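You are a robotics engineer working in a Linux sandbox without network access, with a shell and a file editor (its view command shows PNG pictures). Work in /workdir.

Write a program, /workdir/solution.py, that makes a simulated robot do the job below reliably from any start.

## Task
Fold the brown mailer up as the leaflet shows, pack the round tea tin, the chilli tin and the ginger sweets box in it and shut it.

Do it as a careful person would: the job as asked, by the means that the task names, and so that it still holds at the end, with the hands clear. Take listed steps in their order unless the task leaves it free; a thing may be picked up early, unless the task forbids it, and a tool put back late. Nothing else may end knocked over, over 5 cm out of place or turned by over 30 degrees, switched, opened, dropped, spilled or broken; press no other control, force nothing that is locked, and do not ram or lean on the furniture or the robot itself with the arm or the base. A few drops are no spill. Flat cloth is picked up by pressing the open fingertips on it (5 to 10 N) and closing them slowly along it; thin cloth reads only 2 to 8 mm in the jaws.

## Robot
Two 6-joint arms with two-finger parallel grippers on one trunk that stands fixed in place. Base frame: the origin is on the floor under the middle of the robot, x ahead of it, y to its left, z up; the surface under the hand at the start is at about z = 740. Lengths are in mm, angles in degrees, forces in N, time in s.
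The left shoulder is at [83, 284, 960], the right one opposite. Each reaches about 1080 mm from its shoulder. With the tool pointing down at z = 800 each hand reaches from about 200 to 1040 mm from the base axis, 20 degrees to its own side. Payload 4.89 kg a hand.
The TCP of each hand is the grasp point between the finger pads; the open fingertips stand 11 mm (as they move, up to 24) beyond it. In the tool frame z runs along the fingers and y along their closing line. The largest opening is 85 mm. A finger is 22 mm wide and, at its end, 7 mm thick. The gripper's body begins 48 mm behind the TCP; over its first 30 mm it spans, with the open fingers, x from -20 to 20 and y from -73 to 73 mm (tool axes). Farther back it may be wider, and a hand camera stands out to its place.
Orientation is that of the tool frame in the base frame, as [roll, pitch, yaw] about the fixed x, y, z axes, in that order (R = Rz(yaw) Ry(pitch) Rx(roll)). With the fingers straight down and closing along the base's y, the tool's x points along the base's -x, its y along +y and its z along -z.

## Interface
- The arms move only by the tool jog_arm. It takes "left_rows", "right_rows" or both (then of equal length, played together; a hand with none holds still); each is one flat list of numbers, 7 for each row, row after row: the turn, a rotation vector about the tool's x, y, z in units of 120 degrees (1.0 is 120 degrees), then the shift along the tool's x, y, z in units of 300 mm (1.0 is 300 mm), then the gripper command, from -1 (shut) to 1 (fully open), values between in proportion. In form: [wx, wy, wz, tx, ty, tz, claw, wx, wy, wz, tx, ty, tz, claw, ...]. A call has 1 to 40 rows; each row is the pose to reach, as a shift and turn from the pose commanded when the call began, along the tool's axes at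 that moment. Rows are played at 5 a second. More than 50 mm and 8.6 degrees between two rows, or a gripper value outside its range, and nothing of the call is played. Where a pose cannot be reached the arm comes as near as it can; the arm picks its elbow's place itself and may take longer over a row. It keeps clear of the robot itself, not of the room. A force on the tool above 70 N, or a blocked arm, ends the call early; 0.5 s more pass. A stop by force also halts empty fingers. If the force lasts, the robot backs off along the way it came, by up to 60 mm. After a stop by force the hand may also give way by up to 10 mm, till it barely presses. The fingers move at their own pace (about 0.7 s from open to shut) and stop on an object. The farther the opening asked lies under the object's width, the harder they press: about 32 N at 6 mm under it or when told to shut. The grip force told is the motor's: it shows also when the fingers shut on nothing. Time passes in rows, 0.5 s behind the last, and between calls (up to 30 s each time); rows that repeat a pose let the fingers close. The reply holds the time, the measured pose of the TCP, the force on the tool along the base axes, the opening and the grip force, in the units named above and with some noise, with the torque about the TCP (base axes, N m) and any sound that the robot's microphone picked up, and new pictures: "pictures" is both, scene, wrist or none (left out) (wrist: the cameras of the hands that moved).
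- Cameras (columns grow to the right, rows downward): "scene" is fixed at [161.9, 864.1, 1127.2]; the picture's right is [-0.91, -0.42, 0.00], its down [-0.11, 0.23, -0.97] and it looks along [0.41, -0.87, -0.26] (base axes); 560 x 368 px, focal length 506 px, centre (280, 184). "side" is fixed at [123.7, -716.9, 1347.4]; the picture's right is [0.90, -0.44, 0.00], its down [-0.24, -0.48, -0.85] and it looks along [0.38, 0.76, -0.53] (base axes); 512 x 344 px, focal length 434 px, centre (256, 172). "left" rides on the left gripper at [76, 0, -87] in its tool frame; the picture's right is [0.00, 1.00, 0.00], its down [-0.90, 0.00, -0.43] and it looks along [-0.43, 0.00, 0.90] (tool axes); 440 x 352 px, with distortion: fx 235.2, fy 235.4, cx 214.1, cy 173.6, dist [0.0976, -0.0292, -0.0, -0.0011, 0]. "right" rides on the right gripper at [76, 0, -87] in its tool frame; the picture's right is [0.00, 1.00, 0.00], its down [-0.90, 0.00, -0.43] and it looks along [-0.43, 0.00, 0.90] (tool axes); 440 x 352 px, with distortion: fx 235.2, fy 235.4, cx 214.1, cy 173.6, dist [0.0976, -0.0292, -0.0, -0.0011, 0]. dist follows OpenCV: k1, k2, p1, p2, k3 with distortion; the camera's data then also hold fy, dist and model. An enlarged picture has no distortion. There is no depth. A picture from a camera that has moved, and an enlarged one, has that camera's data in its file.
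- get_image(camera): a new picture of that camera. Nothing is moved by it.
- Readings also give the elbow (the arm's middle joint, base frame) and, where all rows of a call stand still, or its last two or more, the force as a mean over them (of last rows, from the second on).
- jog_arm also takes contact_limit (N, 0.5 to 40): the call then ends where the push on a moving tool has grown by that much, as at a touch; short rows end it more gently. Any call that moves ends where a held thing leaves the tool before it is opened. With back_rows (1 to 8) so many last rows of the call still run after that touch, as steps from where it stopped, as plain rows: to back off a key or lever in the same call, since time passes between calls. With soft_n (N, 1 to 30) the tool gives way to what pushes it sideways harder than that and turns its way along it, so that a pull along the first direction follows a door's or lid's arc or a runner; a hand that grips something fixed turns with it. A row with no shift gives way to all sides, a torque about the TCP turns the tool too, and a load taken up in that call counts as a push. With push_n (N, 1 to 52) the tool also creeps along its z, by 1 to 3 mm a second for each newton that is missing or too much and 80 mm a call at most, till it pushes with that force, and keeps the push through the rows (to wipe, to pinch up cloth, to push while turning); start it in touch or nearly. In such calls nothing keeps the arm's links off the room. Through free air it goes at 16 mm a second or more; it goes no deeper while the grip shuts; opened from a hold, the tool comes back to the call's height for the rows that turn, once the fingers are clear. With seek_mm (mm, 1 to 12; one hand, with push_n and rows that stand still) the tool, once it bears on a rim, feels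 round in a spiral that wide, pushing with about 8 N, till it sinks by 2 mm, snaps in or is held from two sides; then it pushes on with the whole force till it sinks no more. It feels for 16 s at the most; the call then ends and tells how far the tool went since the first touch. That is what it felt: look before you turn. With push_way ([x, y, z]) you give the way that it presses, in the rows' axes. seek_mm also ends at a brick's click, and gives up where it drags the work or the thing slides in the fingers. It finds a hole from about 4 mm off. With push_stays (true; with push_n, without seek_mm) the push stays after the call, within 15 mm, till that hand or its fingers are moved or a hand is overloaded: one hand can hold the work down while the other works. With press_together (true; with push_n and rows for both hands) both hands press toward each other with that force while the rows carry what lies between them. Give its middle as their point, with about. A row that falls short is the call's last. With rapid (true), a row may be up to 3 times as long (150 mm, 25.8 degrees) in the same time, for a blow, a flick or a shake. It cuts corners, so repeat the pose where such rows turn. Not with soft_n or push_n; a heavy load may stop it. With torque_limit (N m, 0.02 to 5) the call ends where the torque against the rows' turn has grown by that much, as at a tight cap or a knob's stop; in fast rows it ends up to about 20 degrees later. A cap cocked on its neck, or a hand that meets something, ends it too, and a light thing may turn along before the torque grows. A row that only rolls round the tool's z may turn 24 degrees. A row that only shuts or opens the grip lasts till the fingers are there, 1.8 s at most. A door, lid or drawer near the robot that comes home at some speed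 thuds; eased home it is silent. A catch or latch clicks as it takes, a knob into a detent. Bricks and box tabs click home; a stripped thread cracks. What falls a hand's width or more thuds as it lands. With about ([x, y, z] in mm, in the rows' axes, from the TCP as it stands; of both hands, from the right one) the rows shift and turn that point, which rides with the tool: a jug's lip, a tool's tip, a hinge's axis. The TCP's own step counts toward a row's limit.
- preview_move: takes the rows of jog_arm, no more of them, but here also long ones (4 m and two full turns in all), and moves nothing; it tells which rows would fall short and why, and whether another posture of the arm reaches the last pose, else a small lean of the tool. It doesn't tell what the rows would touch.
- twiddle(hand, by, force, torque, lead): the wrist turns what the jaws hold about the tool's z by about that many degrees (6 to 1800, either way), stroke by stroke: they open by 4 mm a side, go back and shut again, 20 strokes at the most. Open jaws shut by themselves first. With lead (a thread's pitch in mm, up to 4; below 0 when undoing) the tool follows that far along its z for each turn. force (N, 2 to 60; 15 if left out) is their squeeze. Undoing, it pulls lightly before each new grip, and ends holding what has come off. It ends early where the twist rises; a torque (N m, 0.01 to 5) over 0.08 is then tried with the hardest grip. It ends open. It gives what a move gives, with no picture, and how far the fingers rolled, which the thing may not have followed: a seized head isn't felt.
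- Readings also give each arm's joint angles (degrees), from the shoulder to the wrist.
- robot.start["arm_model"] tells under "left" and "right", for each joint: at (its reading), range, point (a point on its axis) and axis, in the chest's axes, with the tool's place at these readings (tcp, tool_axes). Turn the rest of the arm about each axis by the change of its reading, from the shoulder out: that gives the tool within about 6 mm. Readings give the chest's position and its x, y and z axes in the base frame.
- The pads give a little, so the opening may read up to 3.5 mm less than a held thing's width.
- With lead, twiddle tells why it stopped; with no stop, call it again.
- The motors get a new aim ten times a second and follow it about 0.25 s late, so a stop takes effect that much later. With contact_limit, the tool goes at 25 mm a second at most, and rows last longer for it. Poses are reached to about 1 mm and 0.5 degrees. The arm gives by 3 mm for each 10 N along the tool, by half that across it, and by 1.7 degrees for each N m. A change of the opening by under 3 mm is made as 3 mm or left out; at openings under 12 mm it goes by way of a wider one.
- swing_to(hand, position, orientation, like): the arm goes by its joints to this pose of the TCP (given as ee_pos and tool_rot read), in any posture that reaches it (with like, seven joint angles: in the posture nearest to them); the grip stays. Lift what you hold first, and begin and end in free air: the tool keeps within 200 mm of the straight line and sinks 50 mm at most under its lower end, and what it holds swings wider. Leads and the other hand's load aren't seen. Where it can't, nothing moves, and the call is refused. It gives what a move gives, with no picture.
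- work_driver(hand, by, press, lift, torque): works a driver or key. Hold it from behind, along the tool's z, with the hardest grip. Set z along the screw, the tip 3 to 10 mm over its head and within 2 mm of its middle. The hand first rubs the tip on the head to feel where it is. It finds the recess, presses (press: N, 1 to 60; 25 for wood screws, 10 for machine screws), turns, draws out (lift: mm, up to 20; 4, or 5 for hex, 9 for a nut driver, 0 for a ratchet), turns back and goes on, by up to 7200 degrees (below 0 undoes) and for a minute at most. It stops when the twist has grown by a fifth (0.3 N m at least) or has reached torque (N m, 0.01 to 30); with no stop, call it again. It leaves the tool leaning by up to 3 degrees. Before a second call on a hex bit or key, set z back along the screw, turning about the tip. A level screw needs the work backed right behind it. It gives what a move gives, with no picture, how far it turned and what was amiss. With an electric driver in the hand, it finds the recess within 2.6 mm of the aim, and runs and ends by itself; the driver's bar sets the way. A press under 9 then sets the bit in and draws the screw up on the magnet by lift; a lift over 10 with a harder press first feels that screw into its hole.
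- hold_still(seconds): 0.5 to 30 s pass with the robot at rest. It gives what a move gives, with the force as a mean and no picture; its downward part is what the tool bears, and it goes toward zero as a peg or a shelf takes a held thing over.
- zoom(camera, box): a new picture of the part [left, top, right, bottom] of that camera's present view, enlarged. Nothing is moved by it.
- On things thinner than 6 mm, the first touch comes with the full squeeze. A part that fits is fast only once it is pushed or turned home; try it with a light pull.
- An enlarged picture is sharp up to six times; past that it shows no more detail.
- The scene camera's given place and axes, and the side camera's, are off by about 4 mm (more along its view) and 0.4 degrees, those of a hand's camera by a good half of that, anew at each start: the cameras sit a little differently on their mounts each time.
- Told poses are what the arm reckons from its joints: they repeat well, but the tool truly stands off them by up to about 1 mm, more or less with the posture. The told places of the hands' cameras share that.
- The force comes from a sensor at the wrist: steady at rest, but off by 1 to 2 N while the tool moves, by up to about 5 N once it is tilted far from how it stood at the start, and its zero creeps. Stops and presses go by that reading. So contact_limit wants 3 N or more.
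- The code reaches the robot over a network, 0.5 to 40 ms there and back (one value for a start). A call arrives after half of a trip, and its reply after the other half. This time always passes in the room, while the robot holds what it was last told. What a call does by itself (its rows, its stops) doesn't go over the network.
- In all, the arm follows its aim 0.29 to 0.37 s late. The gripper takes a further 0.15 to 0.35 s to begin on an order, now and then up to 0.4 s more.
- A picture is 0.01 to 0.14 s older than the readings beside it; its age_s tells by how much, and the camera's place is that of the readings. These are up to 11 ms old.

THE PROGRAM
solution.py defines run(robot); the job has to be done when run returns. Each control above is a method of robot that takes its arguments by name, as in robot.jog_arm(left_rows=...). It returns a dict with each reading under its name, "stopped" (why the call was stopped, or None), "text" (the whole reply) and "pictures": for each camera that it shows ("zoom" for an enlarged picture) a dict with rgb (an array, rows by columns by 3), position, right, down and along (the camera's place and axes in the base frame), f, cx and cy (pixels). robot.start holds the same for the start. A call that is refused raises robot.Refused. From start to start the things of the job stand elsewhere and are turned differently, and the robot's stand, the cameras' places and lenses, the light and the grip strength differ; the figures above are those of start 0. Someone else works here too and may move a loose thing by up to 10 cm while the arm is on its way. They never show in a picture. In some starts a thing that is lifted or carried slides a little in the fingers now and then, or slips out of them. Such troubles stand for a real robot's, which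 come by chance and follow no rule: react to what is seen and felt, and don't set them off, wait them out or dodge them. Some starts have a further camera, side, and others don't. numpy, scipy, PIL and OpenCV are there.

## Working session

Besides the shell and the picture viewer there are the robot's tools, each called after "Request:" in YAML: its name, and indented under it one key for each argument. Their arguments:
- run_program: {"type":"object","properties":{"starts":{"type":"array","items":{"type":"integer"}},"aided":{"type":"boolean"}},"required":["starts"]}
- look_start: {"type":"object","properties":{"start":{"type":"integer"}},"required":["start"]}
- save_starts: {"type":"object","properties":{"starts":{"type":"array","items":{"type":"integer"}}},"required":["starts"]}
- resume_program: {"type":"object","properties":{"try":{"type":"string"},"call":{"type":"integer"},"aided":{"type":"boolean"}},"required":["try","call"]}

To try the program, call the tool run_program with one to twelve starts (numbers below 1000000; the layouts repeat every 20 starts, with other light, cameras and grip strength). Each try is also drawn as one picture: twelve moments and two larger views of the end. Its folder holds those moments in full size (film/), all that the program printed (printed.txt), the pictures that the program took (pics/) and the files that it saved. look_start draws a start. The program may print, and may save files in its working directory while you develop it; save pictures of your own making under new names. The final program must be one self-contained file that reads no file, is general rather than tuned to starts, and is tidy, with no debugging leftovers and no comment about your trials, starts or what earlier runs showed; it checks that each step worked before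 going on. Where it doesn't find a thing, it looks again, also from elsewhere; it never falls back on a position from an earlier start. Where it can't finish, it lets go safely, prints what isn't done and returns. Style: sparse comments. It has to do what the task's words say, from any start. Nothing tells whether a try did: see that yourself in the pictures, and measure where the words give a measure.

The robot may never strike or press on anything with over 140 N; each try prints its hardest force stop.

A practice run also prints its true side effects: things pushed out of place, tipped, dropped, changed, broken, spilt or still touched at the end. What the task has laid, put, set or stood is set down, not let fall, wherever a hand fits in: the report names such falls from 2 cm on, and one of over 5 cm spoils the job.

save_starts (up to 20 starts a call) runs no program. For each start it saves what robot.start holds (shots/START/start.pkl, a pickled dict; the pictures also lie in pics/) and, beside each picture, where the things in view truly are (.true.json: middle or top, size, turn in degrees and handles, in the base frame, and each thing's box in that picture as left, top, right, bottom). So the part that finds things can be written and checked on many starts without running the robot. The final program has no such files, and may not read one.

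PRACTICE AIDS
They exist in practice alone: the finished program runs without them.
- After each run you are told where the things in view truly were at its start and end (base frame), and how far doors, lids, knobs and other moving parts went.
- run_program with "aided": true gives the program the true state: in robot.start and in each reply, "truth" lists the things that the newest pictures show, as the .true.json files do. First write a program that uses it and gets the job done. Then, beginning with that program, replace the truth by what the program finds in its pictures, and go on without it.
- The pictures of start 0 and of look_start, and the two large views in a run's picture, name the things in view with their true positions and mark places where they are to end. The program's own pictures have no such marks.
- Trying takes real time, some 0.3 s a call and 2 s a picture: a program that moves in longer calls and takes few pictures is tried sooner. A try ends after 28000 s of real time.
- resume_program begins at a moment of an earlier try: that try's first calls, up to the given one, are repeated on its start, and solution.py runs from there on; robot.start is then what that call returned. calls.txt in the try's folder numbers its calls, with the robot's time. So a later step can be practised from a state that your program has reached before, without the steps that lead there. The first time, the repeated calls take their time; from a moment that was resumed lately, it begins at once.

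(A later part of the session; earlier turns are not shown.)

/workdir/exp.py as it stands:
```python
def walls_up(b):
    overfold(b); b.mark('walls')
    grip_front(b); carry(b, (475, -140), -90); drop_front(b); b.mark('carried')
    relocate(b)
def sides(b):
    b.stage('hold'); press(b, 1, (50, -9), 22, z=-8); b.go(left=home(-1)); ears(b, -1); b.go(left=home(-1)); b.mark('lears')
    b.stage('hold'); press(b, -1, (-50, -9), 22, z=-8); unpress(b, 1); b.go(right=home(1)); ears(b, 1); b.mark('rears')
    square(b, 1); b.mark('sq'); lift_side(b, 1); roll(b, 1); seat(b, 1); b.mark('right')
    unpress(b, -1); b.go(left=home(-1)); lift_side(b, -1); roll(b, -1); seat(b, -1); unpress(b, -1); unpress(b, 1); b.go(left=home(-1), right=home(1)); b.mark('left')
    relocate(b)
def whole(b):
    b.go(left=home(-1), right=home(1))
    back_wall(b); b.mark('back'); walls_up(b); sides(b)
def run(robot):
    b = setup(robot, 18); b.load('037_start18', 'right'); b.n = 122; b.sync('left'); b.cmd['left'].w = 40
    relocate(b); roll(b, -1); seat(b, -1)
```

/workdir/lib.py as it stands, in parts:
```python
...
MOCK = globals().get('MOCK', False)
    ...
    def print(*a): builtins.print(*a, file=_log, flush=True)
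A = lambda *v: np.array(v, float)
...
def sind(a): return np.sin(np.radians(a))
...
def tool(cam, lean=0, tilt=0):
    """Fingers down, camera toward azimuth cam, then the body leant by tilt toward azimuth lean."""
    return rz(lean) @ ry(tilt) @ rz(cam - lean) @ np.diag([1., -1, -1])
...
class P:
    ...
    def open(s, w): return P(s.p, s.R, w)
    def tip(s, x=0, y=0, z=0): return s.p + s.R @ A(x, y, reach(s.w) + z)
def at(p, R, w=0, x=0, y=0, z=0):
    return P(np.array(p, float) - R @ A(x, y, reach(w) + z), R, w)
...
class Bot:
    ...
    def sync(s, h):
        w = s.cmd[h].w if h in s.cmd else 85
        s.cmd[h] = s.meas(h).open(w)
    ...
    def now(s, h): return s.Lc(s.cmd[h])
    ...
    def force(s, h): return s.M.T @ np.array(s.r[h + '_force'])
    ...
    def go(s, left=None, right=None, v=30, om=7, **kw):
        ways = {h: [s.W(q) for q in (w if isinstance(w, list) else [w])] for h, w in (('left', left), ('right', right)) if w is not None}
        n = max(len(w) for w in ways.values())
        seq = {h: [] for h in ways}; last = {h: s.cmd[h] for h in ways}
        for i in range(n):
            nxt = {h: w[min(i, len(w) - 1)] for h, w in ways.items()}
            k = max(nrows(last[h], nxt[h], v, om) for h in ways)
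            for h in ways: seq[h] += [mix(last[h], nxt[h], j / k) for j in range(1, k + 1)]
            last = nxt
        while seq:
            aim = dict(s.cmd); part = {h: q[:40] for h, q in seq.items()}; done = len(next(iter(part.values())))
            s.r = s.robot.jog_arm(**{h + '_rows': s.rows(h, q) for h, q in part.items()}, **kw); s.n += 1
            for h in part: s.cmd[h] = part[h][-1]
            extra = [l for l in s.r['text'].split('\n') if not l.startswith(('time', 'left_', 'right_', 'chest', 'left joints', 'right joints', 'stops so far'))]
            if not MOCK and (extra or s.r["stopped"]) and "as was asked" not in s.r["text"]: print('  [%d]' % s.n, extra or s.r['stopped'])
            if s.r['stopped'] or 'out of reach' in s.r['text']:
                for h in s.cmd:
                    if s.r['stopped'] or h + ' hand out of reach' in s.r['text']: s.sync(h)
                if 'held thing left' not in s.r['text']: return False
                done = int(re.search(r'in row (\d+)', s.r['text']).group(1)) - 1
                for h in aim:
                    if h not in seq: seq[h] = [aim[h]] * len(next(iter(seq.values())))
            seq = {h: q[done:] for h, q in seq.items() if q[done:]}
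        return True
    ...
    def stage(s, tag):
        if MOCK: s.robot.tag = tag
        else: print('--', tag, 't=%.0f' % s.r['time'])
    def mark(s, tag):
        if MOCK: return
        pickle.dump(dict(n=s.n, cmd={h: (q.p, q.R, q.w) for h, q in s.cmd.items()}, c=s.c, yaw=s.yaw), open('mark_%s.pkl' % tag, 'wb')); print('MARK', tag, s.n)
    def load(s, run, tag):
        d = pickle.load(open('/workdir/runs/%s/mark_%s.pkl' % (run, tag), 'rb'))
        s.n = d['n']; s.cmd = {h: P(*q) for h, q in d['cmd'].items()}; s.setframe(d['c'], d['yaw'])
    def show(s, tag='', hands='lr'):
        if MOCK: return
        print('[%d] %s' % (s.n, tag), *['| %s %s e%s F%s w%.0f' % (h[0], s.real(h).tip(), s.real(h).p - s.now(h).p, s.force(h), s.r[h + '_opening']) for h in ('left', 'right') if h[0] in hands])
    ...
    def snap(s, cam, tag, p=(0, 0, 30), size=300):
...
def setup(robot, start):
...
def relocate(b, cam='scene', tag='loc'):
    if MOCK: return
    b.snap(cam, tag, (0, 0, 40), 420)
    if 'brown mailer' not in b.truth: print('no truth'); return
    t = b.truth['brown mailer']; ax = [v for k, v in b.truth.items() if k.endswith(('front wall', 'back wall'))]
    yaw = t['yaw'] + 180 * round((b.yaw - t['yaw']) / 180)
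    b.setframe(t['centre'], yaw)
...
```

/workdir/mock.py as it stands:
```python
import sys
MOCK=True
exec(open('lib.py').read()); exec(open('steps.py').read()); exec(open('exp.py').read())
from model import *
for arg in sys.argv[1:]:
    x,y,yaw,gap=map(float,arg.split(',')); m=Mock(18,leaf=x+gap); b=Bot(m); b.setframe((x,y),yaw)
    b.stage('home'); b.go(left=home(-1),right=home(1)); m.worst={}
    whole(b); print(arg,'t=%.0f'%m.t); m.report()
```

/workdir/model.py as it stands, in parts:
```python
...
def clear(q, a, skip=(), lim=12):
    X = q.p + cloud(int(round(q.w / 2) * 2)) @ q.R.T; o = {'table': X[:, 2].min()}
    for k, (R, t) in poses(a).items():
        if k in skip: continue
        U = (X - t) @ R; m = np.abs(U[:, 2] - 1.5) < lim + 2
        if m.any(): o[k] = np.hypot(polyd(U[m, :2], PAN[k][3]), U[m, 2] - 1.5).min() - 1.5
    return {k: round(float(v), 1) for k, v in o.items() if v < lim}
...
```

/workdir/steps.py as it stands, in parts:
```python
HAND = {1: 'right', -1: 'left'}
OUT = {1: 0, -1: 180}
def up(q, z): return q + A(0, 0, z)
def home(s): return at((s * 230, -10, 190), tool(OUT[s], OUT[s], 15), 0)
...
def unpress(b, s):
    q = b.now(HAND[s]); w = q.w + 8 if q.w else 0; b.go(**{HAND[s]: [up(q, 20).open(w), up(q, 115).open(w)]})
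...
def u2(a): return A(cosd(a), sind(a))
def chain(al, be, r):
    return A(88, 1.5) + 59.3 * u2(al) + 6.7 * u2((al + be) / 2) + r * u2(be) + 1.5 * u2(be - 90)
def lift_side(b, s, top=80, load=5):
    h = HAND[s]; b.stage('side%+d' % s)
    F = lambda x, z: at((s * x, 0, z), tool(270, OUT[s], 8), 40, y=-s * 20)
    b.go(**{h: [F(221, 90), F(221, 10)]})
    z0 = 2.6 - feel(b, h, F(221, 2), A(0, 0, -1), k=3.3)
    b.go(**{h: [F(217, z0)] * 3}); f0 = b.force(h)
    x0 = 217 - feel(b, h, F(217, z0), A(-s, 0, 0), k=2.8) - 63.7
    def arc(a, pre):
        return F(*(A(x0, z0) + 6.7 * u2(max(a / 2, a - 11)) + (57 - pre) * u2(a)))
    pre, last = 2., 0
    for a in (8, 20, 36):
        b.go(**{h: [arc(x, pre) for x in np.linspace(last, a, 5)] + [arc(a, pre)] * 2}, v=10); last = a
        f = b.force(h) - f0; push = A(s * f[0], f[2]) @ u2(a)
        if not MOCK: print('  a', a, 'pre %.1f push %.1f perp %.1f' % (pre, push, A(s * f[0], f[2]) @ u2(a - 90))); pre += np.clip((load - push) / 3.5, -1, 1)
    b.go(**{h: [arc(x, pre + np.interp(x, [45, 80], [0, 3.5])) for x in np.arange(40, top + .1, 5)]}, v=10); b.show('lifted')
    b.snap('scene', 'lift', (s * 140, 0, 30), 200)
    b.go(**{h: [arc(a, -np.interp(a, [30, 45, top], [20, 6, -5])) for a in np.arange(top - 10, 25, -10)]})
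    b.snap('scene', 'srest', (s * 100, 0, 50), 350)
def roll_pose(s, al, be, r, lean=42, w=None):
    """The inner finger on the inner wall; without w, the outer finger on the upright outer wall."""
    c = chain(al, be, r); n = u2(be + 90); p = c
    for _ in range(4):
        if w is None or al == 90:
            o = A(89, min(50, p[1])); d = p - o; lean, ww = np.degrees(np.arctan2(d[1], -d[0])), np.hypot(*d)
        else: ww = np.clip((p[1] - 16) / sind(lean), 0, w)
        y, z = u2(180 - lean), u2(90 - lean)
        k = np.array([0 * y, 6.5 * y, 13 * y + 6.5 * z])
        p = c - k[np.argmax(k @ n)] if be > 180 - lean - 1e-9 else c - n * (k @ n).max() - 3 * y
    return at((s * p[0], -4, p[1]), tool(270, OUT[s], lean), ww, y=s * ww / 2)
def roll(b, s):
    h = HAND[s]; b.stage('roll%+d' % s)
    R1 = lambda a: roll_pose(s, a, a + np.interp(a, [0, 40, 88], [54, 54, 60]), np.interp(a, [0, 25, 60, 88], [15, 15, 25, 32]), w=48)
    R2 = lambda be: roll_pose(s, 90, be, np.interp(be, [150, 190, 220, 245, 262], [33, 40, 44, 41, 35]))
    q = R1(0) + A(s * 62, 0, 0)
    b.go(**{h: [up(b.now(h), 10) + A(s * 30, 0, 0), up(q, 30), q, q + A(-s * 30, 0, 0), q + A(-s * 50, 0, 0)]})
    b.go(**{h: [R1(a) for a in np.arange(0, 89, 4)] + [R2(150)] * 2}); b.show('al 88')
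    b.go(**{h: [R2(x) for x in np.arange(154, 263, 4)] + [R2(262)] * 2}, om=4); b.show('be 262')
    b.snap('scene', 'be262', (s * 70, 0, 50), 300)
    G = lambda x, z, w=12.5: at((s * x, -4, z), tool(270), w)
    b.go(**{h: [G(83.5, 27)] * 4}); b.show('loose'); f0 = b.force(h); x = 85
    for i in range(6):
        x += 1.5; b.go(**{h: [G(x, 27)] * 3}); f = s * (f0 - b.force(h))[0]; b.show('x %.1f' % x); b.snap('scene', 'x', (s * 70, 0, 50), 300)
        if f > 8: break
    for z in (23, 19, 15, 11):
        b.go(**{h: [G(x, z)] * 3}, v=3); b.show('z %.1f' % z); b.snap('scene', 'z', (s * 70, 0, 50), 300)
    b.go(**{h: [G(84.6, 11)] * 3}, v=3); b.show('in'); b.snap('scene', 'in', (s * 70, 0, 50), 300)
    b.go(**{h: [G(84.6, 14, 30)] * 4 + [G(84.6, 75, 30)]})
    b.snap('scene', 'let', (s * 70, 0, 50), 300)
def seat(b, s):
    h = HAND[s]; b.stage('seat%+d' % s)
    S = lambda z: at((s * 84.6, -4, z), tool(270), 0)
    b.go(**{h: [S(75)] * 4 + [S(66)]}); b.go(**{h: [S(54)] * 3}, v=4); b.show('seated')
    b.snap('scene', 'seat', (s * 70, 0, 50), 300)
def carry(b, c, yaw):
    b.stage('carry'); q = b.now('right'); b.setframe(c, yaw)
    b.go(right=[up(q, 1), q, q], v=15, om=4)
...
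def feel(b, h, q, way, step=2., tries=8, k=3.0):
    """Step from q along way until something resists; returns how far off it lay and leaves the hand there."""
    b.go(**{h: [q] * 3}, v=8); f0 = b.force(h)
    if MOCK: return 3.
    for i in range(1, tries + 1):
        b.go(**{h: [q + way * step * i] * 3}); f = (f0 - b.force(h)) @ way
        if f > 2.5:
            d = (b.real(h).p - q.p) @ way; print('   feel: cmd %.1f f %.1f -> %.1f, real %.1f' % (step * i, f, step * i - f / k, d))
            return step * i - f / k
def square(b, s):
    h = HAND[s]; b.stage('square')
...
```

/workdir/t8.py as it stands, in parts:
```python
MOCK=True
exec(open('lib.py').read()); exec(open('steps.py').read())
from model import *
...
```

```bash
cd /workdir && python3 - <<'E'
import re
s=open('lib.py').read()
s=s.replace("""            for h in part: s.cmd[h] = part[h][-1]
""","""            for h in part: s.cmd[h] = part[h][-1]
            s.keep()
""")
s=s.replace("""                if 'held thing left' not in s.r['text']: return False
""","""                s.keep()
                if 'held thing left' not in s.r['text']: return False
""")
s=s.replace("""    def load(s, run, tag):
        d = pickle.load(open('/workdir/runs/%s/mark_%s.pkl' % (run, tag), 'rb'))
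""","""    def keep(s):
        if not MOCK:
            with open('cmds.pkl', 'ab') as f: pickle.dump(dict(n=s.n, cmd={h: (q.p, q.R, q.w) for h, q in s.cmd.items()}, c=s.c, yaw=s.yaw), f)
    def load(s, run, tag):
        if isinstance(tag, str): d = pickle.load(open('/workdir/runs/%s/mark_%s.pkl' % (run, tag), 'rb'))
        else:
            f = open('/workdir/runs/%s/cmds.pkl' % run, 'rb')
            while f.peek(1):
                e = pickle.load(f)
                if e['n'] <= tag: d = e
            d['n'] = tag
""")
open('lib.py','w').write(s)
s=open('steps.py').read()
a=s.index("    G = lambda x, z, w=12.5:"); b=s.index("def seat(")
s=s[:a]+"""    G = lambda w, z=26: at((s * 84.6, -4, z), tool(270), w)
    b.go(**{h: [G(0)] * 5}); b.show('pinch'); b.snap('scene', 'pinch', (s * 70, 0, 50), 300)
    b.go(**{h: [G(30, 28)] * 4 + [G(30, 75)]})
    b.snap('scene', 'let', (s * 70, 0, 50), 300)
"""+s[b:]
s=s.replace("""    b.go(**{h: [S(75)] * 4 + [S(66)]}); b.go(**{h: [S(54)] * 3}, v=4); b.show('seated')
    b.snap('scene', 'seat', (s * 70, 0, 50), 300)
""","""    b.go(**{h: [S(75)] * 4 + [S(67)]})
    for z in (61, 58, 55, 52):
        b.go(**{h: [S(z)] * 3}, v=4); b.show('z %d' % z); b.snap('scene', 'seat', (s * 70, 0, 50), 300)
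    b.go(**{h: [S(55)] * 2}, v=4)
""")
open('steps.py','w').write(s)
s=open('exp.py').read()
s=s[:s.index('def run(')]+"""def run(robot):
    b = setup(robot, 18); b.load('037_start18', 'sq'); b.n = 99; b.sync('right'); b.cmd['right'].w = 30
    seat(b, 1); b.mark('right'); relocate(b)
    unpress(b, -1); b.go(left=home(-1)); lift_side(b, -1); roll(b, -1); seat(b, -1); unpress(b, -1); unpress(b, 1); b.go(left=home(-1), right=home(1)); b.mark('left')
    relocate(b)
"""
open('exp.py','w').write(s)
E
```

```text
(no output)
```

Request:
resume_program:
  try: "037_start18"
  call: 99
  aided: true

```text
start 18: the program ran to its end; ended at 407 s after 52 calls; force stops 0; side effects: none; picture: runs/039_start18/film.png
truly, at the start (base frame, mm): brown mailer middle [460.0, -147.0, 741.0], turned -88.0 degrees; round tea tin middle [468.0, 153.0, 751.0], turned 128.0 degrees; brown mailer inside top [464.0, -147.0, 743.0], turned -88.0 degrees; chilli tin middle [572.0, 208.0, 752.0], turned 128.0 degrees; ginger sweets box middle [619.0, 106.0, 750.0], turned -68.0 degrees; brown mailer right back ear middle [546.0, -253.0, 741.0], turned to 0.0 degrees (shut 90.0, open 0.0); brown mailer right lid wing middle [629.0, -240.0, 741.0], turned to 0.0 degrees (shut 90.0, open 0.0); brown mailer right outer wall middle [464.0, -265.0, 741.0], turned to -0.0 degrees (shut 90.0, open 0.0); brown mailer right wall top middle [465.0, -298.0, 741.0], turned to 0.0 degrees (shut 90.0, open 0.0); brown mailer right inner wall middle [467.0, -330.0, 741.0], turned to 0.0 degrees (shut 90.0, open 0.0); brown mailer back wall middle [543.0, -144.0, 741.0], turned to -0.0 degrees (shut 90.0, open 0.0); brown mailer lid middle [625.0, -141.0, 741.0], turned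 to -0.0 degrees (shut 90.0, open 0.0); brown mailer right front ear middle [382.0, -259.0, 741.0], turned to -0.0 degrees (shut 90.0, open 0.0); brown mailer tuck flap middle [703.0, -138.0, 741.0], turned to -0.0 degrees (shut 90.0, open 0.0); brown mailer front wall middle [377.0, -150.0, 741.0], turned to 0.0 degrees (shut 90.0, open 0.0); mailer leaflet middle [864.0, -226.0, 873.0], turned -85.0 degrees
truly, at the end (base frame, mm): brown mailer middle [479.0, -142.0, 741.0], turned -90.0 degrees; round tea tin middle [468.0, 104.0, 751.0], turned 128.0 degrees; brown mailer inside top [483.0, -142.0, 743.0], turned -90.0 degrees; chilli tin middle [572.0, 208.0, 752.0], turned 128.0 degrees; ginger sweets box middle [619.0, 106.0, 750.0], turned -68.0 degrees; brown mailer right lid wing middle [543.0, -241.0, 853.0], turned to 0.2 degrees (shut 90.0, open 0.0); brown mailer left lid wing middle [543.0, -44.0, 853.0], turned to 0.1 degrees (shut 90.0, open 0.0); brown mailer left wall top middle [479.0, -18.0, 791.0], turned to 44.4 degrees (shut 90.0, open 0.0); brown mailer left inner wall middle [479.0, -45.0, 804.0], turned to 64.2 degrees (shut 90.0, open 0.0); brown mailer right wall top middle [479.0, -228.0, 802.0], turned to 70.0 degrees (shut 90.0, open 0.0); brown mailer left outer wall middle [479.0, -35.0, 765.0], turned to 51.5 degrees (shut 90.0, open 0.0); brown mailer right outer wall middle [479.0, -231.0, 771.0], turned to 89.7 degrees (shut 90.0, open 0.0); brown mailer right inner wall middle [479.0, -223.0, 774.0], turned to 107.0 degrees (shut 90.0, open 0.0); brown mailer right front ear middle [447.0, -227.0, 771.0], turned to 89.5 degrees (shut 90.0, open 0.0); brown mailer left front ear middle [447.0, -57.0, 771.0], turned to 89.2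 degrees (shut 90.0, open 0.0); brown mailer right back ear middle [512.0, -227.0, 771.0], turned to 89.5 degrees (shut 90.0, open 0.0)
truly, parts that move: brown mailer right back ear turns from 90 (shut) to 0 (open) degrees: 0 at the start, -7.9 to 148.2 on the way, 89.5 at the end; brown mailer right lid wing turns from 90 (shut) to 0 (open) degrees: 0 at the start, 0 to 0.3 on the way, 0.2 at the end; brown mailer right outer wall turns from 90 (shut) to 0 (open) degrees: -0 at the start, -0.1 to 90.4 on the way, 89.7 at the end; brown mailer right wall top turns from 90 (shut) to 0 (open) degrees: 0 at the start, 0 to 88.9 on the way, 70 at the end; brown mailer right inner wall turns from 90 (shut) to 0 (open) degrees: 0 at the start, 0 to 109.2 on the way, 107 at the end; brown mailer back wall turns from 90 (shut) to 0 (open) degrees: -0 at the start, -0 to 85.8 on the way, 85.4 at the end; brown mailer lid turns from 90 (shut) to 0 (open) degrees: -0 at the start, -1.3 to 0.9 on the way, -1.2 at the end; brown mailer right front ear turns from 90 (shut) to 0 (open) degrees: -0 at the start, -10.5 to 155.1 on the way, 89.5 at the end
```

```bash
cd /workdir && ./L | cut -c1-240
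```

```text
/workdir/runs/039_start18
-- seat+1 t=334
[101] z 61 | l [-38.7 -6.4 6.6] e[1.0 2.5 10.4] F[-1.7 -1.0 24.2] w0 | r [85.4 -3.6 63.6] e[0.8 0.3 2.6] F[0.1 -1.4 7.0] w0
   <102 seat> box [0.0 2.0 1.0] yaw 0 tilt 0, back 86, front 88, Lback ear 91, Lfront ear 91, Rback ear 90, Rfront ear 90, Rinner 109, Router 90, Rtop 70
[103] z 58 | l [-38.7 -6.4 6.6] e[1.0 2.5 10.4] F[-1.4 -0.7 24.0] w0 | r [85.3 -3.6 63.4] e[0.7 0.3 5.4] F[1.0 -3.1 14.9] w0
   <104 seat> box [0.0 2.0 1.0] yaw 0 tilt 0, back 86, front 88, Lback ear 91, Lfront ear 91, Rback ear 90, Rfront ear 90, Rinner 109, Router 90, Rtop 70
[105] z 55 | l [-38.7 -6.4 6.6] e[1.0 2.5 10.4] F[-1.5 -0.3 24.0] w0 | r [85.3 -3.5 63.3] e[0.7 0.4 8.3] F[1.3 -5.3 23.4] w0
   <106 seat> box [0.0 2.0 1.0] yaw 0 tilt 0, back 86, front 88, Lback ear 91, Lfront ear 91, Rback ear 90, Rfront ear 90, Rinner 109, Router 90, Rtop 70
[107] z 52 | l [-38.7 -6.4 6.6] e[1.0 2.5 10.4] F[-1.5 0.0 23.3] w0 | r [85.3 -3.5 63.2] e[0.7 0.4 11.2] F[2.3 -6.7 31.8] w0
   <108 seat> box [0.0 2.0 1.0] yaw 0 tilt 0, back 86, front 88, Lback ear 91, Lfront ear 91, Rback ear 90, Rfront ear 90, Rinner 109, Router 90, Rtop 70
MARK right 109
   <110 loc> box [0.0 2.0 1.0] yaw 0 tilt 0, back 86, front 88, Lback ear 91, Lfront ear 91, Rback ear 90, Rfront ear 90, Rinner 109, Router 90, Rtop 70
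-- side-1 t=346
   feel: cmd 2.0 f 2.9 -> 1.1, real 1.3
   feel: cmd 8.0 f 5.6 -> 6.0, real 6.9
  a 8 pre 2.0 push 5.5 perp 1.1
  a 20 pre 1.9 push 5.4 perp 1.4
  a 36 pre 1.7 push 4.6 perp 2.0
[125] lifted | l [-138.8 1.1 64.0] e[0.3 1.0 2.7] F[-2.9 -0.8 6.8] w40 | r [85.2 -4.4 63.2] e[0.6 1.5 8.2] F[1.8 -2.4 23.6] w0
   <126 lift> box [0.0 1.0 1.0] yaw 0 tilt 0, Lback ear 91, Lfront ear 91, Linner 52, Ltop 32, Rback ear 90, Rfront ear 90, Rinner 107, Router 90, Rtop 70
   <128 srest> box [0.0 1.0 1.0] yaw 0 tilt 0, front 88, Linner 23, Ltop 14, lid -1, Rback ear 90, Rfront ear 90, Rinner 107, Router 90, Rtop 70
-- roll-1 t=370
[130] al 88 | l [-72.3 -3.4 66.9] e[0.6 0.6 -0.3] F[-2.5 0.7 -0.4] w47 | r [85.1 -4.2 63.1] e[0.5 1.7 8.1] F[1.6 -2.4 23.9] w0
  [131] ['stopped in row 17 (left hand): the held thing left the tool; the commanded pose is now the measured one']
[132] be 262 | l [-81.3 -3.5 27.4] e[0.4 0.5 0.5] F[0.2 -0.9 0.8] w18 | r [84.8 -4.0 63.1] e[0.3 1.9 8.1] F[2.8 -0.6 23.9] w0
   <133 be262> box [0.0 1.0 2.0] yaw 0 tilt 0, Lback ear 89, Lfront ear 89, Linner 83, Louter 89, Ltop 83, Rback ear 90, Rfront ear 90, Rinner 107, Router 90, Rtop 70
[134] pinch | l [-84.6 -3.7 28.0] e[0.1 0.3 2.3] F[-2.3 -2.3 5.4] w9 | r [84.6 -4.0 63.1] e[0.1 1.9 8.1] F[2.3 -0.2 23.9] w0
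   <135 pinch> box [0.0 1.0 1.0] yaw 0 tilt 0, Lback ear 90, Lfront ear 90, Linner 111, Louter 90, Ltop 69, Rback ear 90, Rfront ear 90, Rinner 108, Router 90, Rtop 70
   <137 let> box [0.0 1.0 1.0] yaw 0 tilt 0, Lfront ear 90, Linner 109, Louter 90, Ltop 70, Rback ear 90, Rfront ear 90, Rinner 108, Router 90, Rtop 70
-- seat-1 t=390
[139] z 61 | l [-84.5 -3.9 64.1] e[0.2 0.1 3.1] F[-2.0 -3.1 7.3] w0 | r [84.6 -4.0 63.1] e[0.1 1.9 8.1] F[1.9 -0.3 23.8] w0
   <140 seat> box [0.0 1.0 1.0] yaw 0 tilt 0, Lback ear 90, Lfront ear 90, Linner 109, Louter 90, Ltop 70, Rback ear 90, Rfront ear 90, Rinner 107, Router 90, Rtop 70
[141] z 58 | l [-84.3 -4.0 64.0] e[0.3 0.0 6.0] F[-2.5 -2.5 13.1] w0 | r [84.6 -4.0 63.1] e[0.1 1.9 8.1] F[1.8 0.7 23.6] w0
   <142 seat> box [0.0 1.0 1.0] yaw 0 tilt 0, Lback ear 90, Lfront ear 90, Linner 109, Louter 90, Ltop 69, Rback ear 90, Rfront ear 90, Rinner 107, Router 90, Rtop 70
[143] z 55 | l [-83.9 -3.8 63.9] e[0.7 0.1 8.9] F[-3.6 -3.8 20.1] w0 | r [84.6 -4.0 63.1] e[0.1 1.9 8.1] F[1.9 0.8 23.3] w0
   <144 seat> box [0.0 1.0 1.0] yaw 0 tilt 0, Lback ear 90, Lfront ear 90, Linner 110, Louter 90, Ltop 69, Rback ear 90, Rfront ear 90, Rinner 107, Router 90, Rtop 70
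[145] z 52 | l [-84.0 -3.9 63.8] e[0.6 0.1 11.8] F[-3.4 -6.5 26.5] w0 | r [84.6 -4.0 63.1] e[0.1 1.9 8.1] F[2.0 1.0 23.3] w0
   <146 seat> box [0.0 1.0 1.0] yaw 0 tilt 0, Lback ear 90, Lfront ear 90, Linner 109, Louter 90, Ltop 69, Rback ear 90, Rfront ear 90, Rinner 107, Router 90, Rtop 70
MARK left 150
   <151 loc> box [0.0 1.0 1.0] yaw 0 tilt 0, Lfront ear 89, Linner 64, Louter 52, Ltop 44, Rback ear 90, Rfront ear 90, Rinner 107, Router 90, Rtop 70
```

```bash
cd /workdir && python3 - <<'E'
s=open('steps.py').read()
a=s.index("def chain("); b=s.index("def carry(")
s=s[:a]+'''def chain(al, be, r):
    return A(88, 1.5) + 59.3 * u2(al) + 6.7 * u2(al + np.clip(be - al - 20, 20, 88)) + r * u2(be) + 1.5 * u2(be - 90)
def lift_side(b, s, top=56, load=4.5):
    h = HAND[s]; b.stage('side%+d' % s)
    F = lambda x, z: at((s * x, 0, z), tool(270, OUT[s], 8), 40, y=-s * 20)
    b.go(**{h: [F(221, 90), F(221, 10)]})
    z0 = 2.6 - feel(b, h, F(221, 2), A(0, 0, -1), k=3.3)
    b.go(**{h: [F(217, z0)] * 3}); f0 = b.force(h)
    x0 = 217 - feel(b, h, F(217, z0), A(-s, 0, 0), k=2.8) - 63.7
    def arc(a, pre):
        return F(*(A(x0, z0) + 6.7 * u2(max(a / 2, a - 16)) + (57 - pre) * u2(a)))
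    pre, last = 2., 0
    for a in (8, 22, 38, top):
        b.go(**{h: [arc(x, pre) for x in np.linspace(last, a, 5)] + [arc(a, pre)] * 2}, v=10); last = a
        f = b.force(h) - f0; push = A(s * f[0], f[2]) @ u2(a)
        if not MOCK: print('  a', a, 'pre %.1f push %.1f perp %.1f' % (pre, push, A(s * f[0], f[2]) @ u2(a - 90))); pre += np.clip((load - push) / 3.5, -1, 1)
    b.snap('scene', 'lift', (s * 140, 0, 30), 200)
    b.go(**{h: [arc(a, -np.interp(a, [20, 35, top], [20, 6, -pre])) for a in np.arange(top - 8, 20, -8)]})
    b.snap('scene', 'srest', (s * 100, 0, 50), 350)
def roll_pose(s, al, be, r, lean=42, w=None):
    """The inner finger on the inner wall; without w, the outer finger on the upright outer wall."""
    c = chain(al, be, r); n = u2(be + 90); p = c
    for _ in range(4):
        if w is None or al == 90:
            o = A(89, min(50, p[1])); d = p - o; lean, ww = np.degrees(np.arctan2(d[1], -d[0])), np.hypot(*d)
        else: ww = np.clip((p[1] - 16) / sind(lean), 0, w)
        y, z = u2(180 - lean), u2(90 - lean)
        k = np.array([0 * y, 6.5 * y, 13 * y + 6.5 * z])
        p = c - k[np.argmax(k @ n)] if be > 180 - lean - 1e-9 else c - n * (k @ n).max() - 3 * y
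    return at((s * p[0], -4, p[1]), tool(270, OUT[s], lean), ww, y=s * ww / 2)
def roll(b, s):
    h = HAND[s]; b.stage('roll%+d' % s); S = lambda t: (b.show(t), b.snap('scene', t.replace(' ', ''), (s * 70, 0, 50), 300))
    R1 = lambda a: roll_pose(s, a, a + np.interp(a, [0, 40, 88], [50, 46, 52]), np.interp(a, [0, 40, 88], [18, 18, 16]), w=36)
    R2 = lambda be: roll_pose(s, 90, be, np.interp(be, [150, 190, 220, 250], [16, 21, 30, 41]))
    q = R1(0) + A(s * 62, 0, 0)
    b.go(**{h: [up(b.now(h), 10) + A(s * 30, 0, 0), up(q, 30), q, q + A(-s * 30, 0, 0), q + A(-s * 50, 0, 0)]}); S('under')
    b.go(**{h: [R1(a) for a in np.arange(0, 45, 4)] + [R1(44)]}); S('al 44')
    b.go(**{h: [R1(a) for a in np.arange(48, 89, 4)] + [R2(150)] * 2}); S('be 150')
    for lo, hi in ((154, 182), (186, 218), (222, 250)):
        b.go(**{h: [R2(x) for x in np.arange(lo, hi + 1, 4)] + [R2(hi)] * 2}, om=4); S('be %d' % hi)
    G = lambda w, z=25, x=84.6: at((s * x, -4, z), tool(270), w)
    b.go(**{h: [G(0, 23, 80), G(0, 24, 82), G(0, 25, 84)] + [G(0)] * 3}); S('pinch')
    b.go(**{h: [G(0, x=87.5)] * 2 + [G(13, x=88.5)] * 4}); S('loose')
    b.go(**{h: [G(13, 18, 88.5)] * 2}, v=2); S('down')
    b.go(**{h: [G(30, 20)] * 4 + [G(30, 75)]}); S('let')
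def seat(b, s):
    h = HAND[s]; b.stage('seat%+d' % s)
    S = lambda z: at((s * 84.6, -4, z), tool(270), 0)
    b.go(**{h: [S(75)] * 4 + [S(67)]})
    for z in (59, 53):
        b.go(**{h: [S(z)] * 3}, v=4); b.show('z %d' % z); b.snap('scene', 'seat', (s * 70, 0, 50), 300)
'''+s[b:]
open('steps.py','w').write(s)
s=open('exp.py').read()
s=s[:s.index('def run(')]+"""def run(robot):
    b = setup(robot, 18); b.load('037_start18', 'sq'); relocate(b)
    lift_side(b, 1); roll(b, 1); seat(b, 1); b.mark('right')
    unpress(b, -1); b.go(left=home(-1)); lift_side(b, -1); roll(b, -1); seat(b, -1); unpress(b, -1); unpress(b, 1); b.go(left=home(-1), right=home(1)); b.mark('left')
    relocate(b)
"""
open('exp.py','w').write(s)
E
cat > t8.py <<'E'
MOCK=True
exec(open('lib.py').read()); exec(open('steps.py').read())
from model import *
s=1
R1 = lambda a: roll_pose(s, a, a + np.interp(a, [0, 40, 88], [50, 46, 52]), np.interp(a, [0, 40, 88], [18, 18, 16]), w=36)
R2 = lambda be: roll_pose(s, 90, be, np.interp(be, [150, 190, 220, 250], [16, 21, 30, 41]))
base=dict(front=88,back=88,Rfe=90,Rbe=90,Lfe=90,Lbe=90)
for a in (0,8,20,44,70,88):
    t=np.interp(a, [0, 40, 88], [50, 46, 52]); q=R1(a); print(a, q.tip(y=q.w/2), round(q.w), clear(q,dict(base,Rout=a,Rtop=t-20,Rin=20)))
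for be in (150,170,190,210,220,235,250):
    q=R2(be); top=np.clip(be-110,20,88); print(be,q.tip(y=q.w/2),round(q.w),round(np.degrees(np.arctan2(-q.R[0,2],-q.R[2,2]))),clear(q,dict(base,Rout=90,Rtop=top,Rin=be-90-top)))
E
python3 t8.py; python3 mock.py 475,-140,-90,300
```

```text
0 [177.8 -4.0 7.5] 0 {'table': 3.1, 'Rin': 1.7}
8 [175.2 -4.0 19.7] 6 {'table': 11.5, 'Rin': 2.7}
20 [167.8 -4.0 37.1] 32 {'table': 11.5, 'Rin': 2.6}
44 [141.7 -4.0 64.9] 36 {'Rin': 2.2}
70 [104.1 -4.0 78.1] 36 {'Rin': 0.9}
88 [75.4 -4.0 78.0] 36 {'Rout': 10.8, 'Rin': -0.0}
150 [70.6 -4.0 75.2] 31 54 {'Rfe': 2.9, 'Rbe': 4.8, 'Rout': -0.2, 'Rtop': 8.4, 'Rin': 0.2}
170 [64.2 -4.0 68.8] 31 37 {'Rfe': 3.0, 'Rbe': 4.9, 'Rout': -0.1, 'Rtop': 6.3, 'Rin': 0.3}
190 [60.5 -4.0 59.8] 30 19 {'Rfe': 2.6, 'Rbe': 4.7, 'Rout': -0.6, 'Rtop': 3.1, 'Rin': -0.1}
210 [57.2 -4.0 48.8] 32 0 {'lid': 7.9, 'flap': 8.3, 'Rfe': 2.6, 'Rbe': 4.1, 'Rwing': 7.9, 'Rout': -0.4, 'Rtop': -0.2, 'Rin': 0.1}
220 [57.4 -4.0 42.9] 32 0 {'lid': 7.7, 'flap': 8.3, 'Rfe': 2.7, 'Rbe': 2.7, 'Rwing': 7.7, 'Rout': -0.3, 'Rtop': -0.0, 'Rin': 0.1}
235 [59.7 -4.0 32.8] 29 0 {'lid': 7.4, 'flap': 8.2, 'Rfe': 2.9, 'Rbe': 2.9, 'Rwing': 7.4, 'Rout': -0.1, 'Rtop': 0.7, 'Rin': 0.3}
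250 [65.9 -4.0 23.0] 23 0 {'lid': 7.1, 'flap': 8.3, 'Rfe': 2.9, 'Rbe': 2.9, 'Rwing': 7.1, 'Rout': -0.1, 'Rtop': -0.0, 'Rin': 0.4}
475,-140,-90,300 t=361
   unpin      pair 35 hand/hand
   ear+1-1    lim 6 r2 | self 47 r:upper/w2
   roll+1     pair 41 hand/hand
   roll-1     pair 31 hand/hand
```

Request:
resume_program:
  try: "037_start18"
  call: 75
  aided: true

```text
start 18: the program crashed; ended at 369 s after 59 calls; force stops 0; side effects: parcel right inner is still touched; parcel left inner is still touched; picture: runs/040_start18/film.png
truly, at the start (base frame, mm): brown mailer middle [460.0, -147.0, 741.0], turned -88.0 degrees; round tea tin middle [468.0, 153.0, 751.0], turned 128.0 degrees; brown mailer inside top [464.0, -147.0, 743.0], turned -88.0 degrees; chilli tin middle [572.0, 208.0, 752.0], turned 128.0 degrees; ginger sweets box middle [619.0, 106.0, 750.0], turned -68.0 degrees; brown mailer right back ear middle [546.0, -253.0, 741.0], turned to 0.0 degrees (shut 90.0, open 0.0); brown mailer right lid wing middle [629.0, -240.0, 741.0], turned to 0.0 degrees (shut 90.0, open 0.0); brown mailer right outer wall middle [464.0, -265.0, 741.0], turned to -0.0 degrees (shut 90.0, open 0.0); brown mailer right wall top middle [465.0, -298.0, 741.0], turned to 0.0 degrees (shut 90.0, open 0.0); brown mailer right inner wall middle [467.0, -330.0, 741.0], turned to 0.0 degrees (shut 90.0, open 0.0); brown mailer back wall middle [543.0, -144.0, 741.0], turned to -0.0 degrees (shut 90.0, open 0.0); brown mailer lid middle [625.0, -141.0, 741.0], turned to -0.0 degrees (shut 90.0, open 0.0); brown mailer right front ear middle [382.0, -259.0, 741.0], turned to -0.0 degrees (shut 90.0, open 0.0); brown mailer tuck flap middle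 [703.0, -138.0, 741.0], turned to -0.0 degrees (shut 90.0, open 0.0); brown mailer front wall middle [377.0, -150.0, 741.0], turned to 0.0 degrees (shut 90.0, open 0.0); mailer leaflet middle [864.0, -226.0, 873.0], turned -85.0 degrees
truly, at the end (base frame, mm): brown mailer middle [481.0, -94.0, 742.0], turned -90.0 degrees; round tea tin middle [468.0, 153.0, 751.0], turned 128.0 degrees; brown mailer inside top [485.0, -94.0, 743.0], turned -90.0 degrees; chilli tin middle [572.0, 208.0, 752.0], turned 128.0 degrees; ginger sweets box middle [619.0, 106.0, 750.0], turned -68.0 degrees; brown mailer left wall top middle [481.0, 56.0, 741.0], turned to -0.2 degrees (shut 90.0, open 0.0); brown mailer left outer wall middle [481.0, 24.0, 742.0], turned to -0.0 degrees (shut 90.0, open 0.0); brown mailer right inner wall middle [481.0, -233.0, 776.0], turned to -12.3 degrees (shut 90.0, open 0.0); brown mailer left inner wall middle [481.0, 89.0, 741.0], turned to 0.3 degrees (shut 90.0, open 0.0); brown mailer left front ear middle [448.0, -10.0, 772.0], turned to 90.0 degrees (shut 90.0, open 0.0); brown mailer left back ear middle [515.0, -10.0, 773.0], turned to 90.2 degrees (shut 90.0, open 0.0); brown mailer right front ear middle [448.0, -178.0, 772.0], turned to 92.5 degrees (shut 90.0, open 0.0); brown mailer right wall top middle [481.0, -240.0, 745.0], turned to 114.7 degrees (shut 90.0, open 0.0); brown mailer right back ear middle [515.0, -180.0, 773.0], turned to 87.9 degrees (shut 90.0, open 0.0); brown mailer right outer wall middle [481.0, -212.0, 741.0], turned to -0.1 degrees (shut 90.0, open 0.0); brown mailer right lid wing middle [551.0, -193.0, 852.0], turned to 0.2 degrees (shut 90.0, open 0.0)
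truly, parts that move: brown mailer right back ear turns from 90 (shut) to 0 (open) degrees: 0 at the start, -7.9 to 148.2 on the way, 87.9 at the end; brown mailer right lid wing turns from 90 (shut) to 0 (open) degrees: 0 at the start, 0 to 0.3 on the way, 0.2 at the end; brown mailer right outer wall turns from 90 (shut) to 0 (open) degrees: -0 at the start, -0.1 to 53.5 on the way, -0.1 at the end; brown mailer right wall top turns from 90 (shut) to 0 (open) degrees: 0 at the start, 0 to 157.9 on the way, 114.7 at the end; brown mailer right inner wall turns from 90 (shut) to 0 (open) degrees: 0 at the start, -28.1 to 32.5 on the way, -12.3 at the end; brown mailer back wall turns from 90 (shut) to 0 (open) degrees: -0 at the start, -0 to 91.3 on the way, 82.1 at the end; brown mailer lid turns from 90 (shut) to 0 (open) degrees: -0 at the start, -1.3 to 0.9 on the way, -0.9 at the end; brown mailer right front ear turns from 90 (shut) to 0 (open) degrees: -0 at the start, -10.5 to 155.1 on the way, 92.5 at the end
Traceback (most recent call last):
  File "solution.py", line 7, in run
    g['run'](robot)
    ~~~~~~~~^^^^^^^
  File "exp.py", line 17, in run
    unpress(b, -1); b.go(left=home(-1)); lift_side(b, -1); roll(b, -1); seat(b, -1); unpress(b, -1); unpress(b, 1); b.go(left=home(-1), right=home(1)); b.mark('left')
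                                         ~~~~~~~~~^^^^^^^
  File "steps.py", line 73, in lift_side
    x0 = 217 - feel(b, h, F(217, z0), A(-s, 0, 0), k=2.8) - 63.7
         ~~~~^~~~~~~~~~~~~~~~~~~~~~~~~~~~~~~~~~~~~~~~~~~~
TypeError: unsupported operand type(s) for -: 'int' and 'NoneType'
```

```bash
cd /workdir && ./L | cut -c1-240
```

```text
/workdir/runs/040_start18
   <76 loc> box [0.0 2.0 1.0] yaw 0 tilt 0, back 86, front 88, Lback ear 91, Lfront ear 91, Linner 1, Ltop -1, lid -1, Rback ear 88, Rfront ear 93
-- side+1 t=290
   feel: cmd 4.0 f 4.4 -> 2.7, real 1.2
   feel: cmd 8.0 f 3.5 -> 6.8, real 6.2
  a 8 pre 2.0 push 5.6 perp 3.0
  a 22 pre 1.7 push 6.0 perp 3.8
  a 38 pre 1.2 push 3.5 perp 3.3
  a 56 pre 1.5 push 1.5 perp 2.9
   <91 lift> box [0.0 0.0 1.0] yaw 0 tilt 0, back 86, front 88, Lback ear 91, Lfront ear 91, Rback ear 88, Rfront ear 93, Rinner 30, Rtop 27
   <93 srest> box [0.0 0.0 1.0] yaw 0 tilt 0, back 86, front 88, Lback ear 91, Lfront ear 91, Ltop -1, lid -1, Rinner 10, Rtop 8
-- roll+1 t=313
[94] under | l [-42.2 -8.3 6.5] e[-2.2 2.6 10.4] F[-12.3 -1.6 24.9] w0 | r [197.8 -1.7 11.5] e[7.9 2.2 4.1] F[25.4 1.8 11.1] w0
   <95 under> box [-12.0 1.0 1.0] yaw 0 tilt 0, back 84, front 88, Lback ear 91, Lfront ear 90, Ltop -1, lid -1, Rfront ear 93, Rinner 16, Rtop 6
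[96] al 44 | l [-42.3 -8.2 6.5] e[-2.4 2.7 10.4] F[-11.9 -1.9 25.6] w0 | r [155.6 -3.6 53.1] e[0.6 0.3 0.2] F[2.9 0.4 2.8] w36
   <97 al44> box [-23.0 2.0 1.0] yaw 0 tilt 0, back 84, front 88, Lback ear 90, Lfront ear 90, lid -1, Rback ear 88, Rfront ear 93, Rinner 32, Router 13, Rtop 34
[98] be 150 | l [-42.0 -8.1 6.5] e[-2.1 2.8 10.4] F[-10.9 -1.8 25.3] w0 | r [81.5 -2.8 64.5] e[1.5 1.1 2.0] F[5.7 1.9 7.4] w32
   <99 be150> box [-22.0 2.0 1.0] yaw 0 tilt 0, back 84, front 88, Lback ear 90, Lfront ear 90, Rback ear 89, Rfront ear 93, Rinner 15, Router 53, Rtop 94
[100] be 182 | l [-41.9 -8.1 6.5] e[-2.0 2.8 10.4] F[-10.5 -1.2 25.1] w0 | r [76.2 -3.1 59.0] e[0.7 0.9 2.1] F[4.5 -1.1 7.3] w32
   <101 be182> box [-22.0 2.0 1.0] yaw 0 tilt 0, back 84, front 88, Lback ear 90, Lfront ear 90, Rback ear 86, Rfront ear 93, Rinner 18, Router 54, Rtop 94
[102] be 218 | l [-41.8 -8.1 6.5] e[-1.9 2.8 10.4] F[-9.7 -0.6 24.6] w0 | r [74.9 -2.4 52.4] e[1.5 1.4 8.0] F[6.6 -2.8 20.1] w34
   <103 be218> box [-22.0 2.0 1.0] yaw 0 tilt 0, back 86, front 88, Lback ear 90, Lfront ear 90, Rback ear 82, Rfront ear 93, Rinner 11, Router 45, Rtop 104
[104] be 250 | l [-42.3 -7.9 6.5] e[-2.3 2.9 10.4] F[-12.3 0.1 24.6] w0 | r [88.0 -2.3 37.7] e[9.6 1.6 14.3] F[34.0 -5.1 37.4] w29
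   <105 be250> box [-23.0 2.0 1.0] yaw 0 tilt 0, back 90, front 88, Lback ear 90, Lfront ear 90, Rback ear 84, Rfront ear 92, Rinner -28, Router 28, Rtop 147
[106] pinch | l [-42.6 -7.9 6.5] e[-2.6 3.0 10.4] F[-12.8 -0.2 24.7] w0 | r [93.3 -2.2 36.0] e[7.9 1.7 11.2] F[28.1 -4.5 29.1] w18
   <107 pinch> box [-23.0 2.0 1.0] yaw 0 tilt 0, back 90, front 88, Lback ear 90, Lfront ear 90, Rback ear 85, Rfront ear 92, Rinner -28, Router 26, Rtop 148
[108] loose | l [-43.0 -7.8 6.6] e[-3.0 3.0 10.5] F[-13.3 -0.6 25.0] w0 | r [94.4 -2.1 34.1] e[5.4 1.8 9.0] F[21.6 -2.1 22.4] w18
   <109 loose> box [-23.0 2.0 1.0] yaw 0 tilt 0, back 91, front 88, Lback ear 90, Lfront ear 90, Rback ear 89, Rfront ear 93, Rinner -22, Router 23, Rtop 145
  [110] ['stopped in row 3 (right hand): the held thing left the tool; the commanded pose is now the measured one']
[111] down | l [-42.5 -8.0 6.6] e[-2.6 2.8 10.5] F[-12.2 0.8 25.2] w0 | r [88.9 -3.9 19.1] e[0.4 0.1 1.1] F[1.0 0.8 2.6] w12
   <112 down> box [-24.0 2.0 1.0] yaw 0 tilt 0, back 83, front 85, Lback ear 90, Lfront ear 90, Rback ear 104, Rfront ear 104, Router 8, Rtop 158
[113] let | l [-41.7 -8.0 6.7] e[-1.8 2.8 10.6] F[-10.5 1.0 24.6] w0 | r [84.0 -4.6 75.0] e[-0.6 -0.6 -0.0] F[-0.3 -0.4 -1.1] w30
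   <114 let> box [-23.0 2.0 1.0] yaw 0 tilt 0, back 82, front 84, Lback ear 90, Lfront ear 90, Rback ear 88, Rfront ear 93, Rinner -6, Router 25, Rtop 94
-- seat+1 t=342
[116] z 59 | l [-41.5 -8.0 6.7] e[-1.6 2.8 10.6] F[-10.0 1.0 24.6] w0 | r [87.0 -4.6 59.9] e[2.0 -0.6 1.2] F[5.9 -1.8 3.1] w7
   <117 seat> box [-23.0 2.0 1.0] yaw 0 tilt 0, back 82, front 84, Lback ear 90, Lfront ear 90, Rback ear 88, Rfront ear 93, Rinner -12, Router 15, Rtop 122
[118] z 53 | l [-41.5 -8.0 6.7] e[-1.6 2.8 10.6] F[-10.1 0.5 25.1] w0 | r [87.2 -4.6 54.1] e[2.2 -0.6 1.4] F[6.1 0.9 2.4] w8
   <119 seat> box [-23.0 2.0 1.0] yaw 0 tilt 0, back 82, front 84, Lback ear 90, Lfront ear 90, Rback ear 88, Rfront ear 93, Rinner -12, Router 10, Rtop 128
MARK right 119
-- side-1 t=351
   feel: cmd 2.0 f 4.2 -> 0.7, real -0.7
```

```bash
cd /workdir && python3 - <<'E'
s=open('steps.py').read()
s=s.replace("def lift_side(b, s, top=56, load=4.5)","def lift_side(b, s, top=78, load=4.5)")
s=s.replace("for a in (8, 22, 38, top):","for a in (8, 22, 40, 58, top):")
s=s.replace("np.interp(a, [20, 35, top], [20, 6, -pre])) for a in np.arange(top - 8, 20, -8)","np.interp(a, [30, 45, top], [20, 6, -pre])) for a in np.arange(top - 8, 25, -8)")
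s=s.replace("a + np.interp(a, [0, 40, 88], [50, 46, 52])","a + np.interp(a, [0, 40, 88], [54, 54, 58])")
s=s.replace("            return step * i - f / k\n","            return d - f / 20\n")
s=s.replace("z0 = 2.6 - feel(","z0 = 3 - feel(")
open('steps.py','w').write(s)
E
grep -n "feel(" steps.py
```

```text
14:    z0 = 3 - feel(b, 'right', F(-120, 2), A(0, 0, -1), k=3.3)
15:    y0 = -118 + feel(b, 'right', F(-118, z0), A(0, 1, 0), k=2.5) + 166.7
71:    z0 = 3 - feel(b, h, F(221, 2), A(0, 0, -1), k=3.3)
73:    x0 = 217 - feel(b, h, F(217, z0), A(-s, 0, 0), k=2.8) - 63.7
147:def feel(b, h, q, way, step=2., tries=8, k=3.0):
```

Request:
resume_program:
  try: "037_start18"
  call: 75
  aided: true

```text
start 18: the program crashed; ended at 379 s after 64 calls; force stops 0; side effects: none; picture: runs/041_start18/film.png
truly, at the start (base frame, mm): brown mailer middle [460.0, -147.0, 741.0], turned -88.0 degrees; round tea tin middle [468.0, 153.0, 751.0], turned 128.0 degrees; brown mailer inside top [464.0, -147.0, 743.0], turned -88.0 degrees; chilli tin middle [572.0, 208.0, 752.0], turned 128.0 degrees; ginger sweets box middle [619.0, 106.0, 750.0], turned -68.0 degrees; brown mailer right back ear middle [546.0, -253.0, 741.0], turned to 0.0 degrees (shut 90.0, open 0.0); brown mailer right lid wing middle [629.0, -240.0, 741.0], turned to 0.0 degrees (shut 90.0, open 0.0); brown mailer right outer wall middle [464.0, -265.0, 741.0], turned to -0.0 degrees (shut 90.0, open 0.0); brown mailer right wall top middle [465.0, -298.0, 741.0], turned to 0.0 degrees (shut 90.0, open 0.0); brown mailer right inner wall middle [467.0, -330.0, 741.0], turned to 0.0 degrees (shut 90.0, open 0.0); brown mailer back wall middle [543.0, -144.0, 741.0], turned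 to -0.0 degrees (shut 90.0, open 0.0); brown mailer lid middle [625.0, -141.0, 741.0], turned to -0.0 degrees (shut 90.0, open 0.0); brown mailer right front ear middle [382.0, -259.0, 741.0], turned to -0.0 degrees (shut 90.0, open 0.0); brown mailer tuck flap middle [703.0, -138.0, 741.0], turned to -0.0 degrees (shut 90.0, open 0.0); brown mailer front wall middle [377.0, -150.0, 741.0], turned to 0.0 degrees (shut 90.0, open 0.0); mailer leaflet middle [864.0, -226.0, 873.0], turned -85.0 degrees
truly, at the end (base frame, mm): brown mailer middle [479.0, -152.0, 741.0], turned -90.0 degrees; round tea tin middle [468.0, 153.0, 751.0], turned 128.0 degrees; brown mailer inside top [483.0, -152.0, 743.0], turned -90.0 degrees; chilli tin middle [572.0, 208.0, 752.0], turned 128.0 degrees; ginger sweets box middle [619.0, 106.0, 750.0], turned -68.0 degrees; brown mailer left inner wall middle [478.0, 31.0, 742.0], turned to 0.4 degrees (shut 90.0, open 0.0); brown mailer left wall top middle [478.0, -1.0, 742.0], turned to -0.4 degrees (shut 90.0, open 0.0); brown mailer right front ear middle [447.0, -238.0, 771.0], turned to 88.4 degrees (shut 90.0, open 0.0); brown mailer right back ear middle [513.0, -238.0, 772.0], turned to 88.0 degrees (shut 90.0, open 0.0); brown mailer left outer wall middle [478.0, -34.0, 742.0], turned to 0.0 degrees (shut 90.0, open 0.0); brown mailer right lid wing middle [547.0, -250.0, 853.0], turned to 0.2 degrees (shut 90.0, open 0.0); brown mailer right outer wall middle [479.0, -270.0, 742.0], turned to 0.1 degrees (shut 90.0, open 0.0); brown mailer front wall middle [423.0, -153.0, 771.0], turned to 86.4 degrees (shut 90.0, open 0.0); brown mailer back wall middle [536.0, -152.0, 771.0], turned to 83.1 degrees (shut 90.0, open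 0.0); brown mailer right wall top middle [479.0, -303.0, 742.0], turned to 0.0 degrees (shut 90.0, open 0.0); brown mailer lid middle [547.0, -152.0, 852.0], turned to -1.1 degrees (shut 90.0, open 0.0)
truly, parts that move: brown mailer right back ear turns from 90 (shut) to 0 (open) degrees: 0 at the start, 0 to 91 on the way, 88 at the end; brown mailer right lid wing turns from 90 (shut) to 0 (open) degrees: 0 at the start, 0 to 0.2 on the way, 0.2 at the end; brown mailer right outer wall turns from 90 (shut) to 0 (open) degrees: -0 at the start, -0 to 0.1 on the way, 0.1 at the end; brown mailer right wall top turns from 90 (shut) to 0 (open) degrees: 0 at the start, 0 to 0.1 on the way, 0 at the end; brown mailer right inner wall turns from 90 (shut) to 0 (open) degrees: 0 at the start, 0 to 0 on the way, -0 at the end; brown mailer back wall turns from 90 (shut) to 0 (open) degrees: -0 at the start, -0 to 85.7 on the way, 83.1 at the end; brown mailer lid turns from 90 (shut) to 0 (open) degrees: -0 at the start, -1.3 to -0 on the way, -1.1 at the end; brown mailer right front ear turns from 90 (shut) to 0 (open) degrees: -0 at the start, -0 to 92.9 on the way, 88.4 at the end
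Traceback (most recent call last):
  File "solution.py", line 7, in run
    g['run'](robot)
    ~~~~~~~~^^^^^^^
  File "exp.py", line 17, in run
    unpress(b, -1); b.go(left=home(-1)); lift_side(b, -1); roll(b, -1); seat(b, -1); unpress(b, -1); unpress(b, 1); b.go(left=home(-1), right=home(1)); b.mark('left')
                                         ~~~~~~~~~^^^^^^^
  File "steps.py", line 73, in lift_side
    x0 = 217 - feel(b, h, F(217, z0), A(-s, 0, 0), k=2.8) - 63.7
         ~~~~^~~~~~~~~~~~~~~~~~~~~~~~~~~~~~~~~~~~~~~~~~~~
TypeError: unsupported operand type(s) for -: 'int' and 'NoneType'
```

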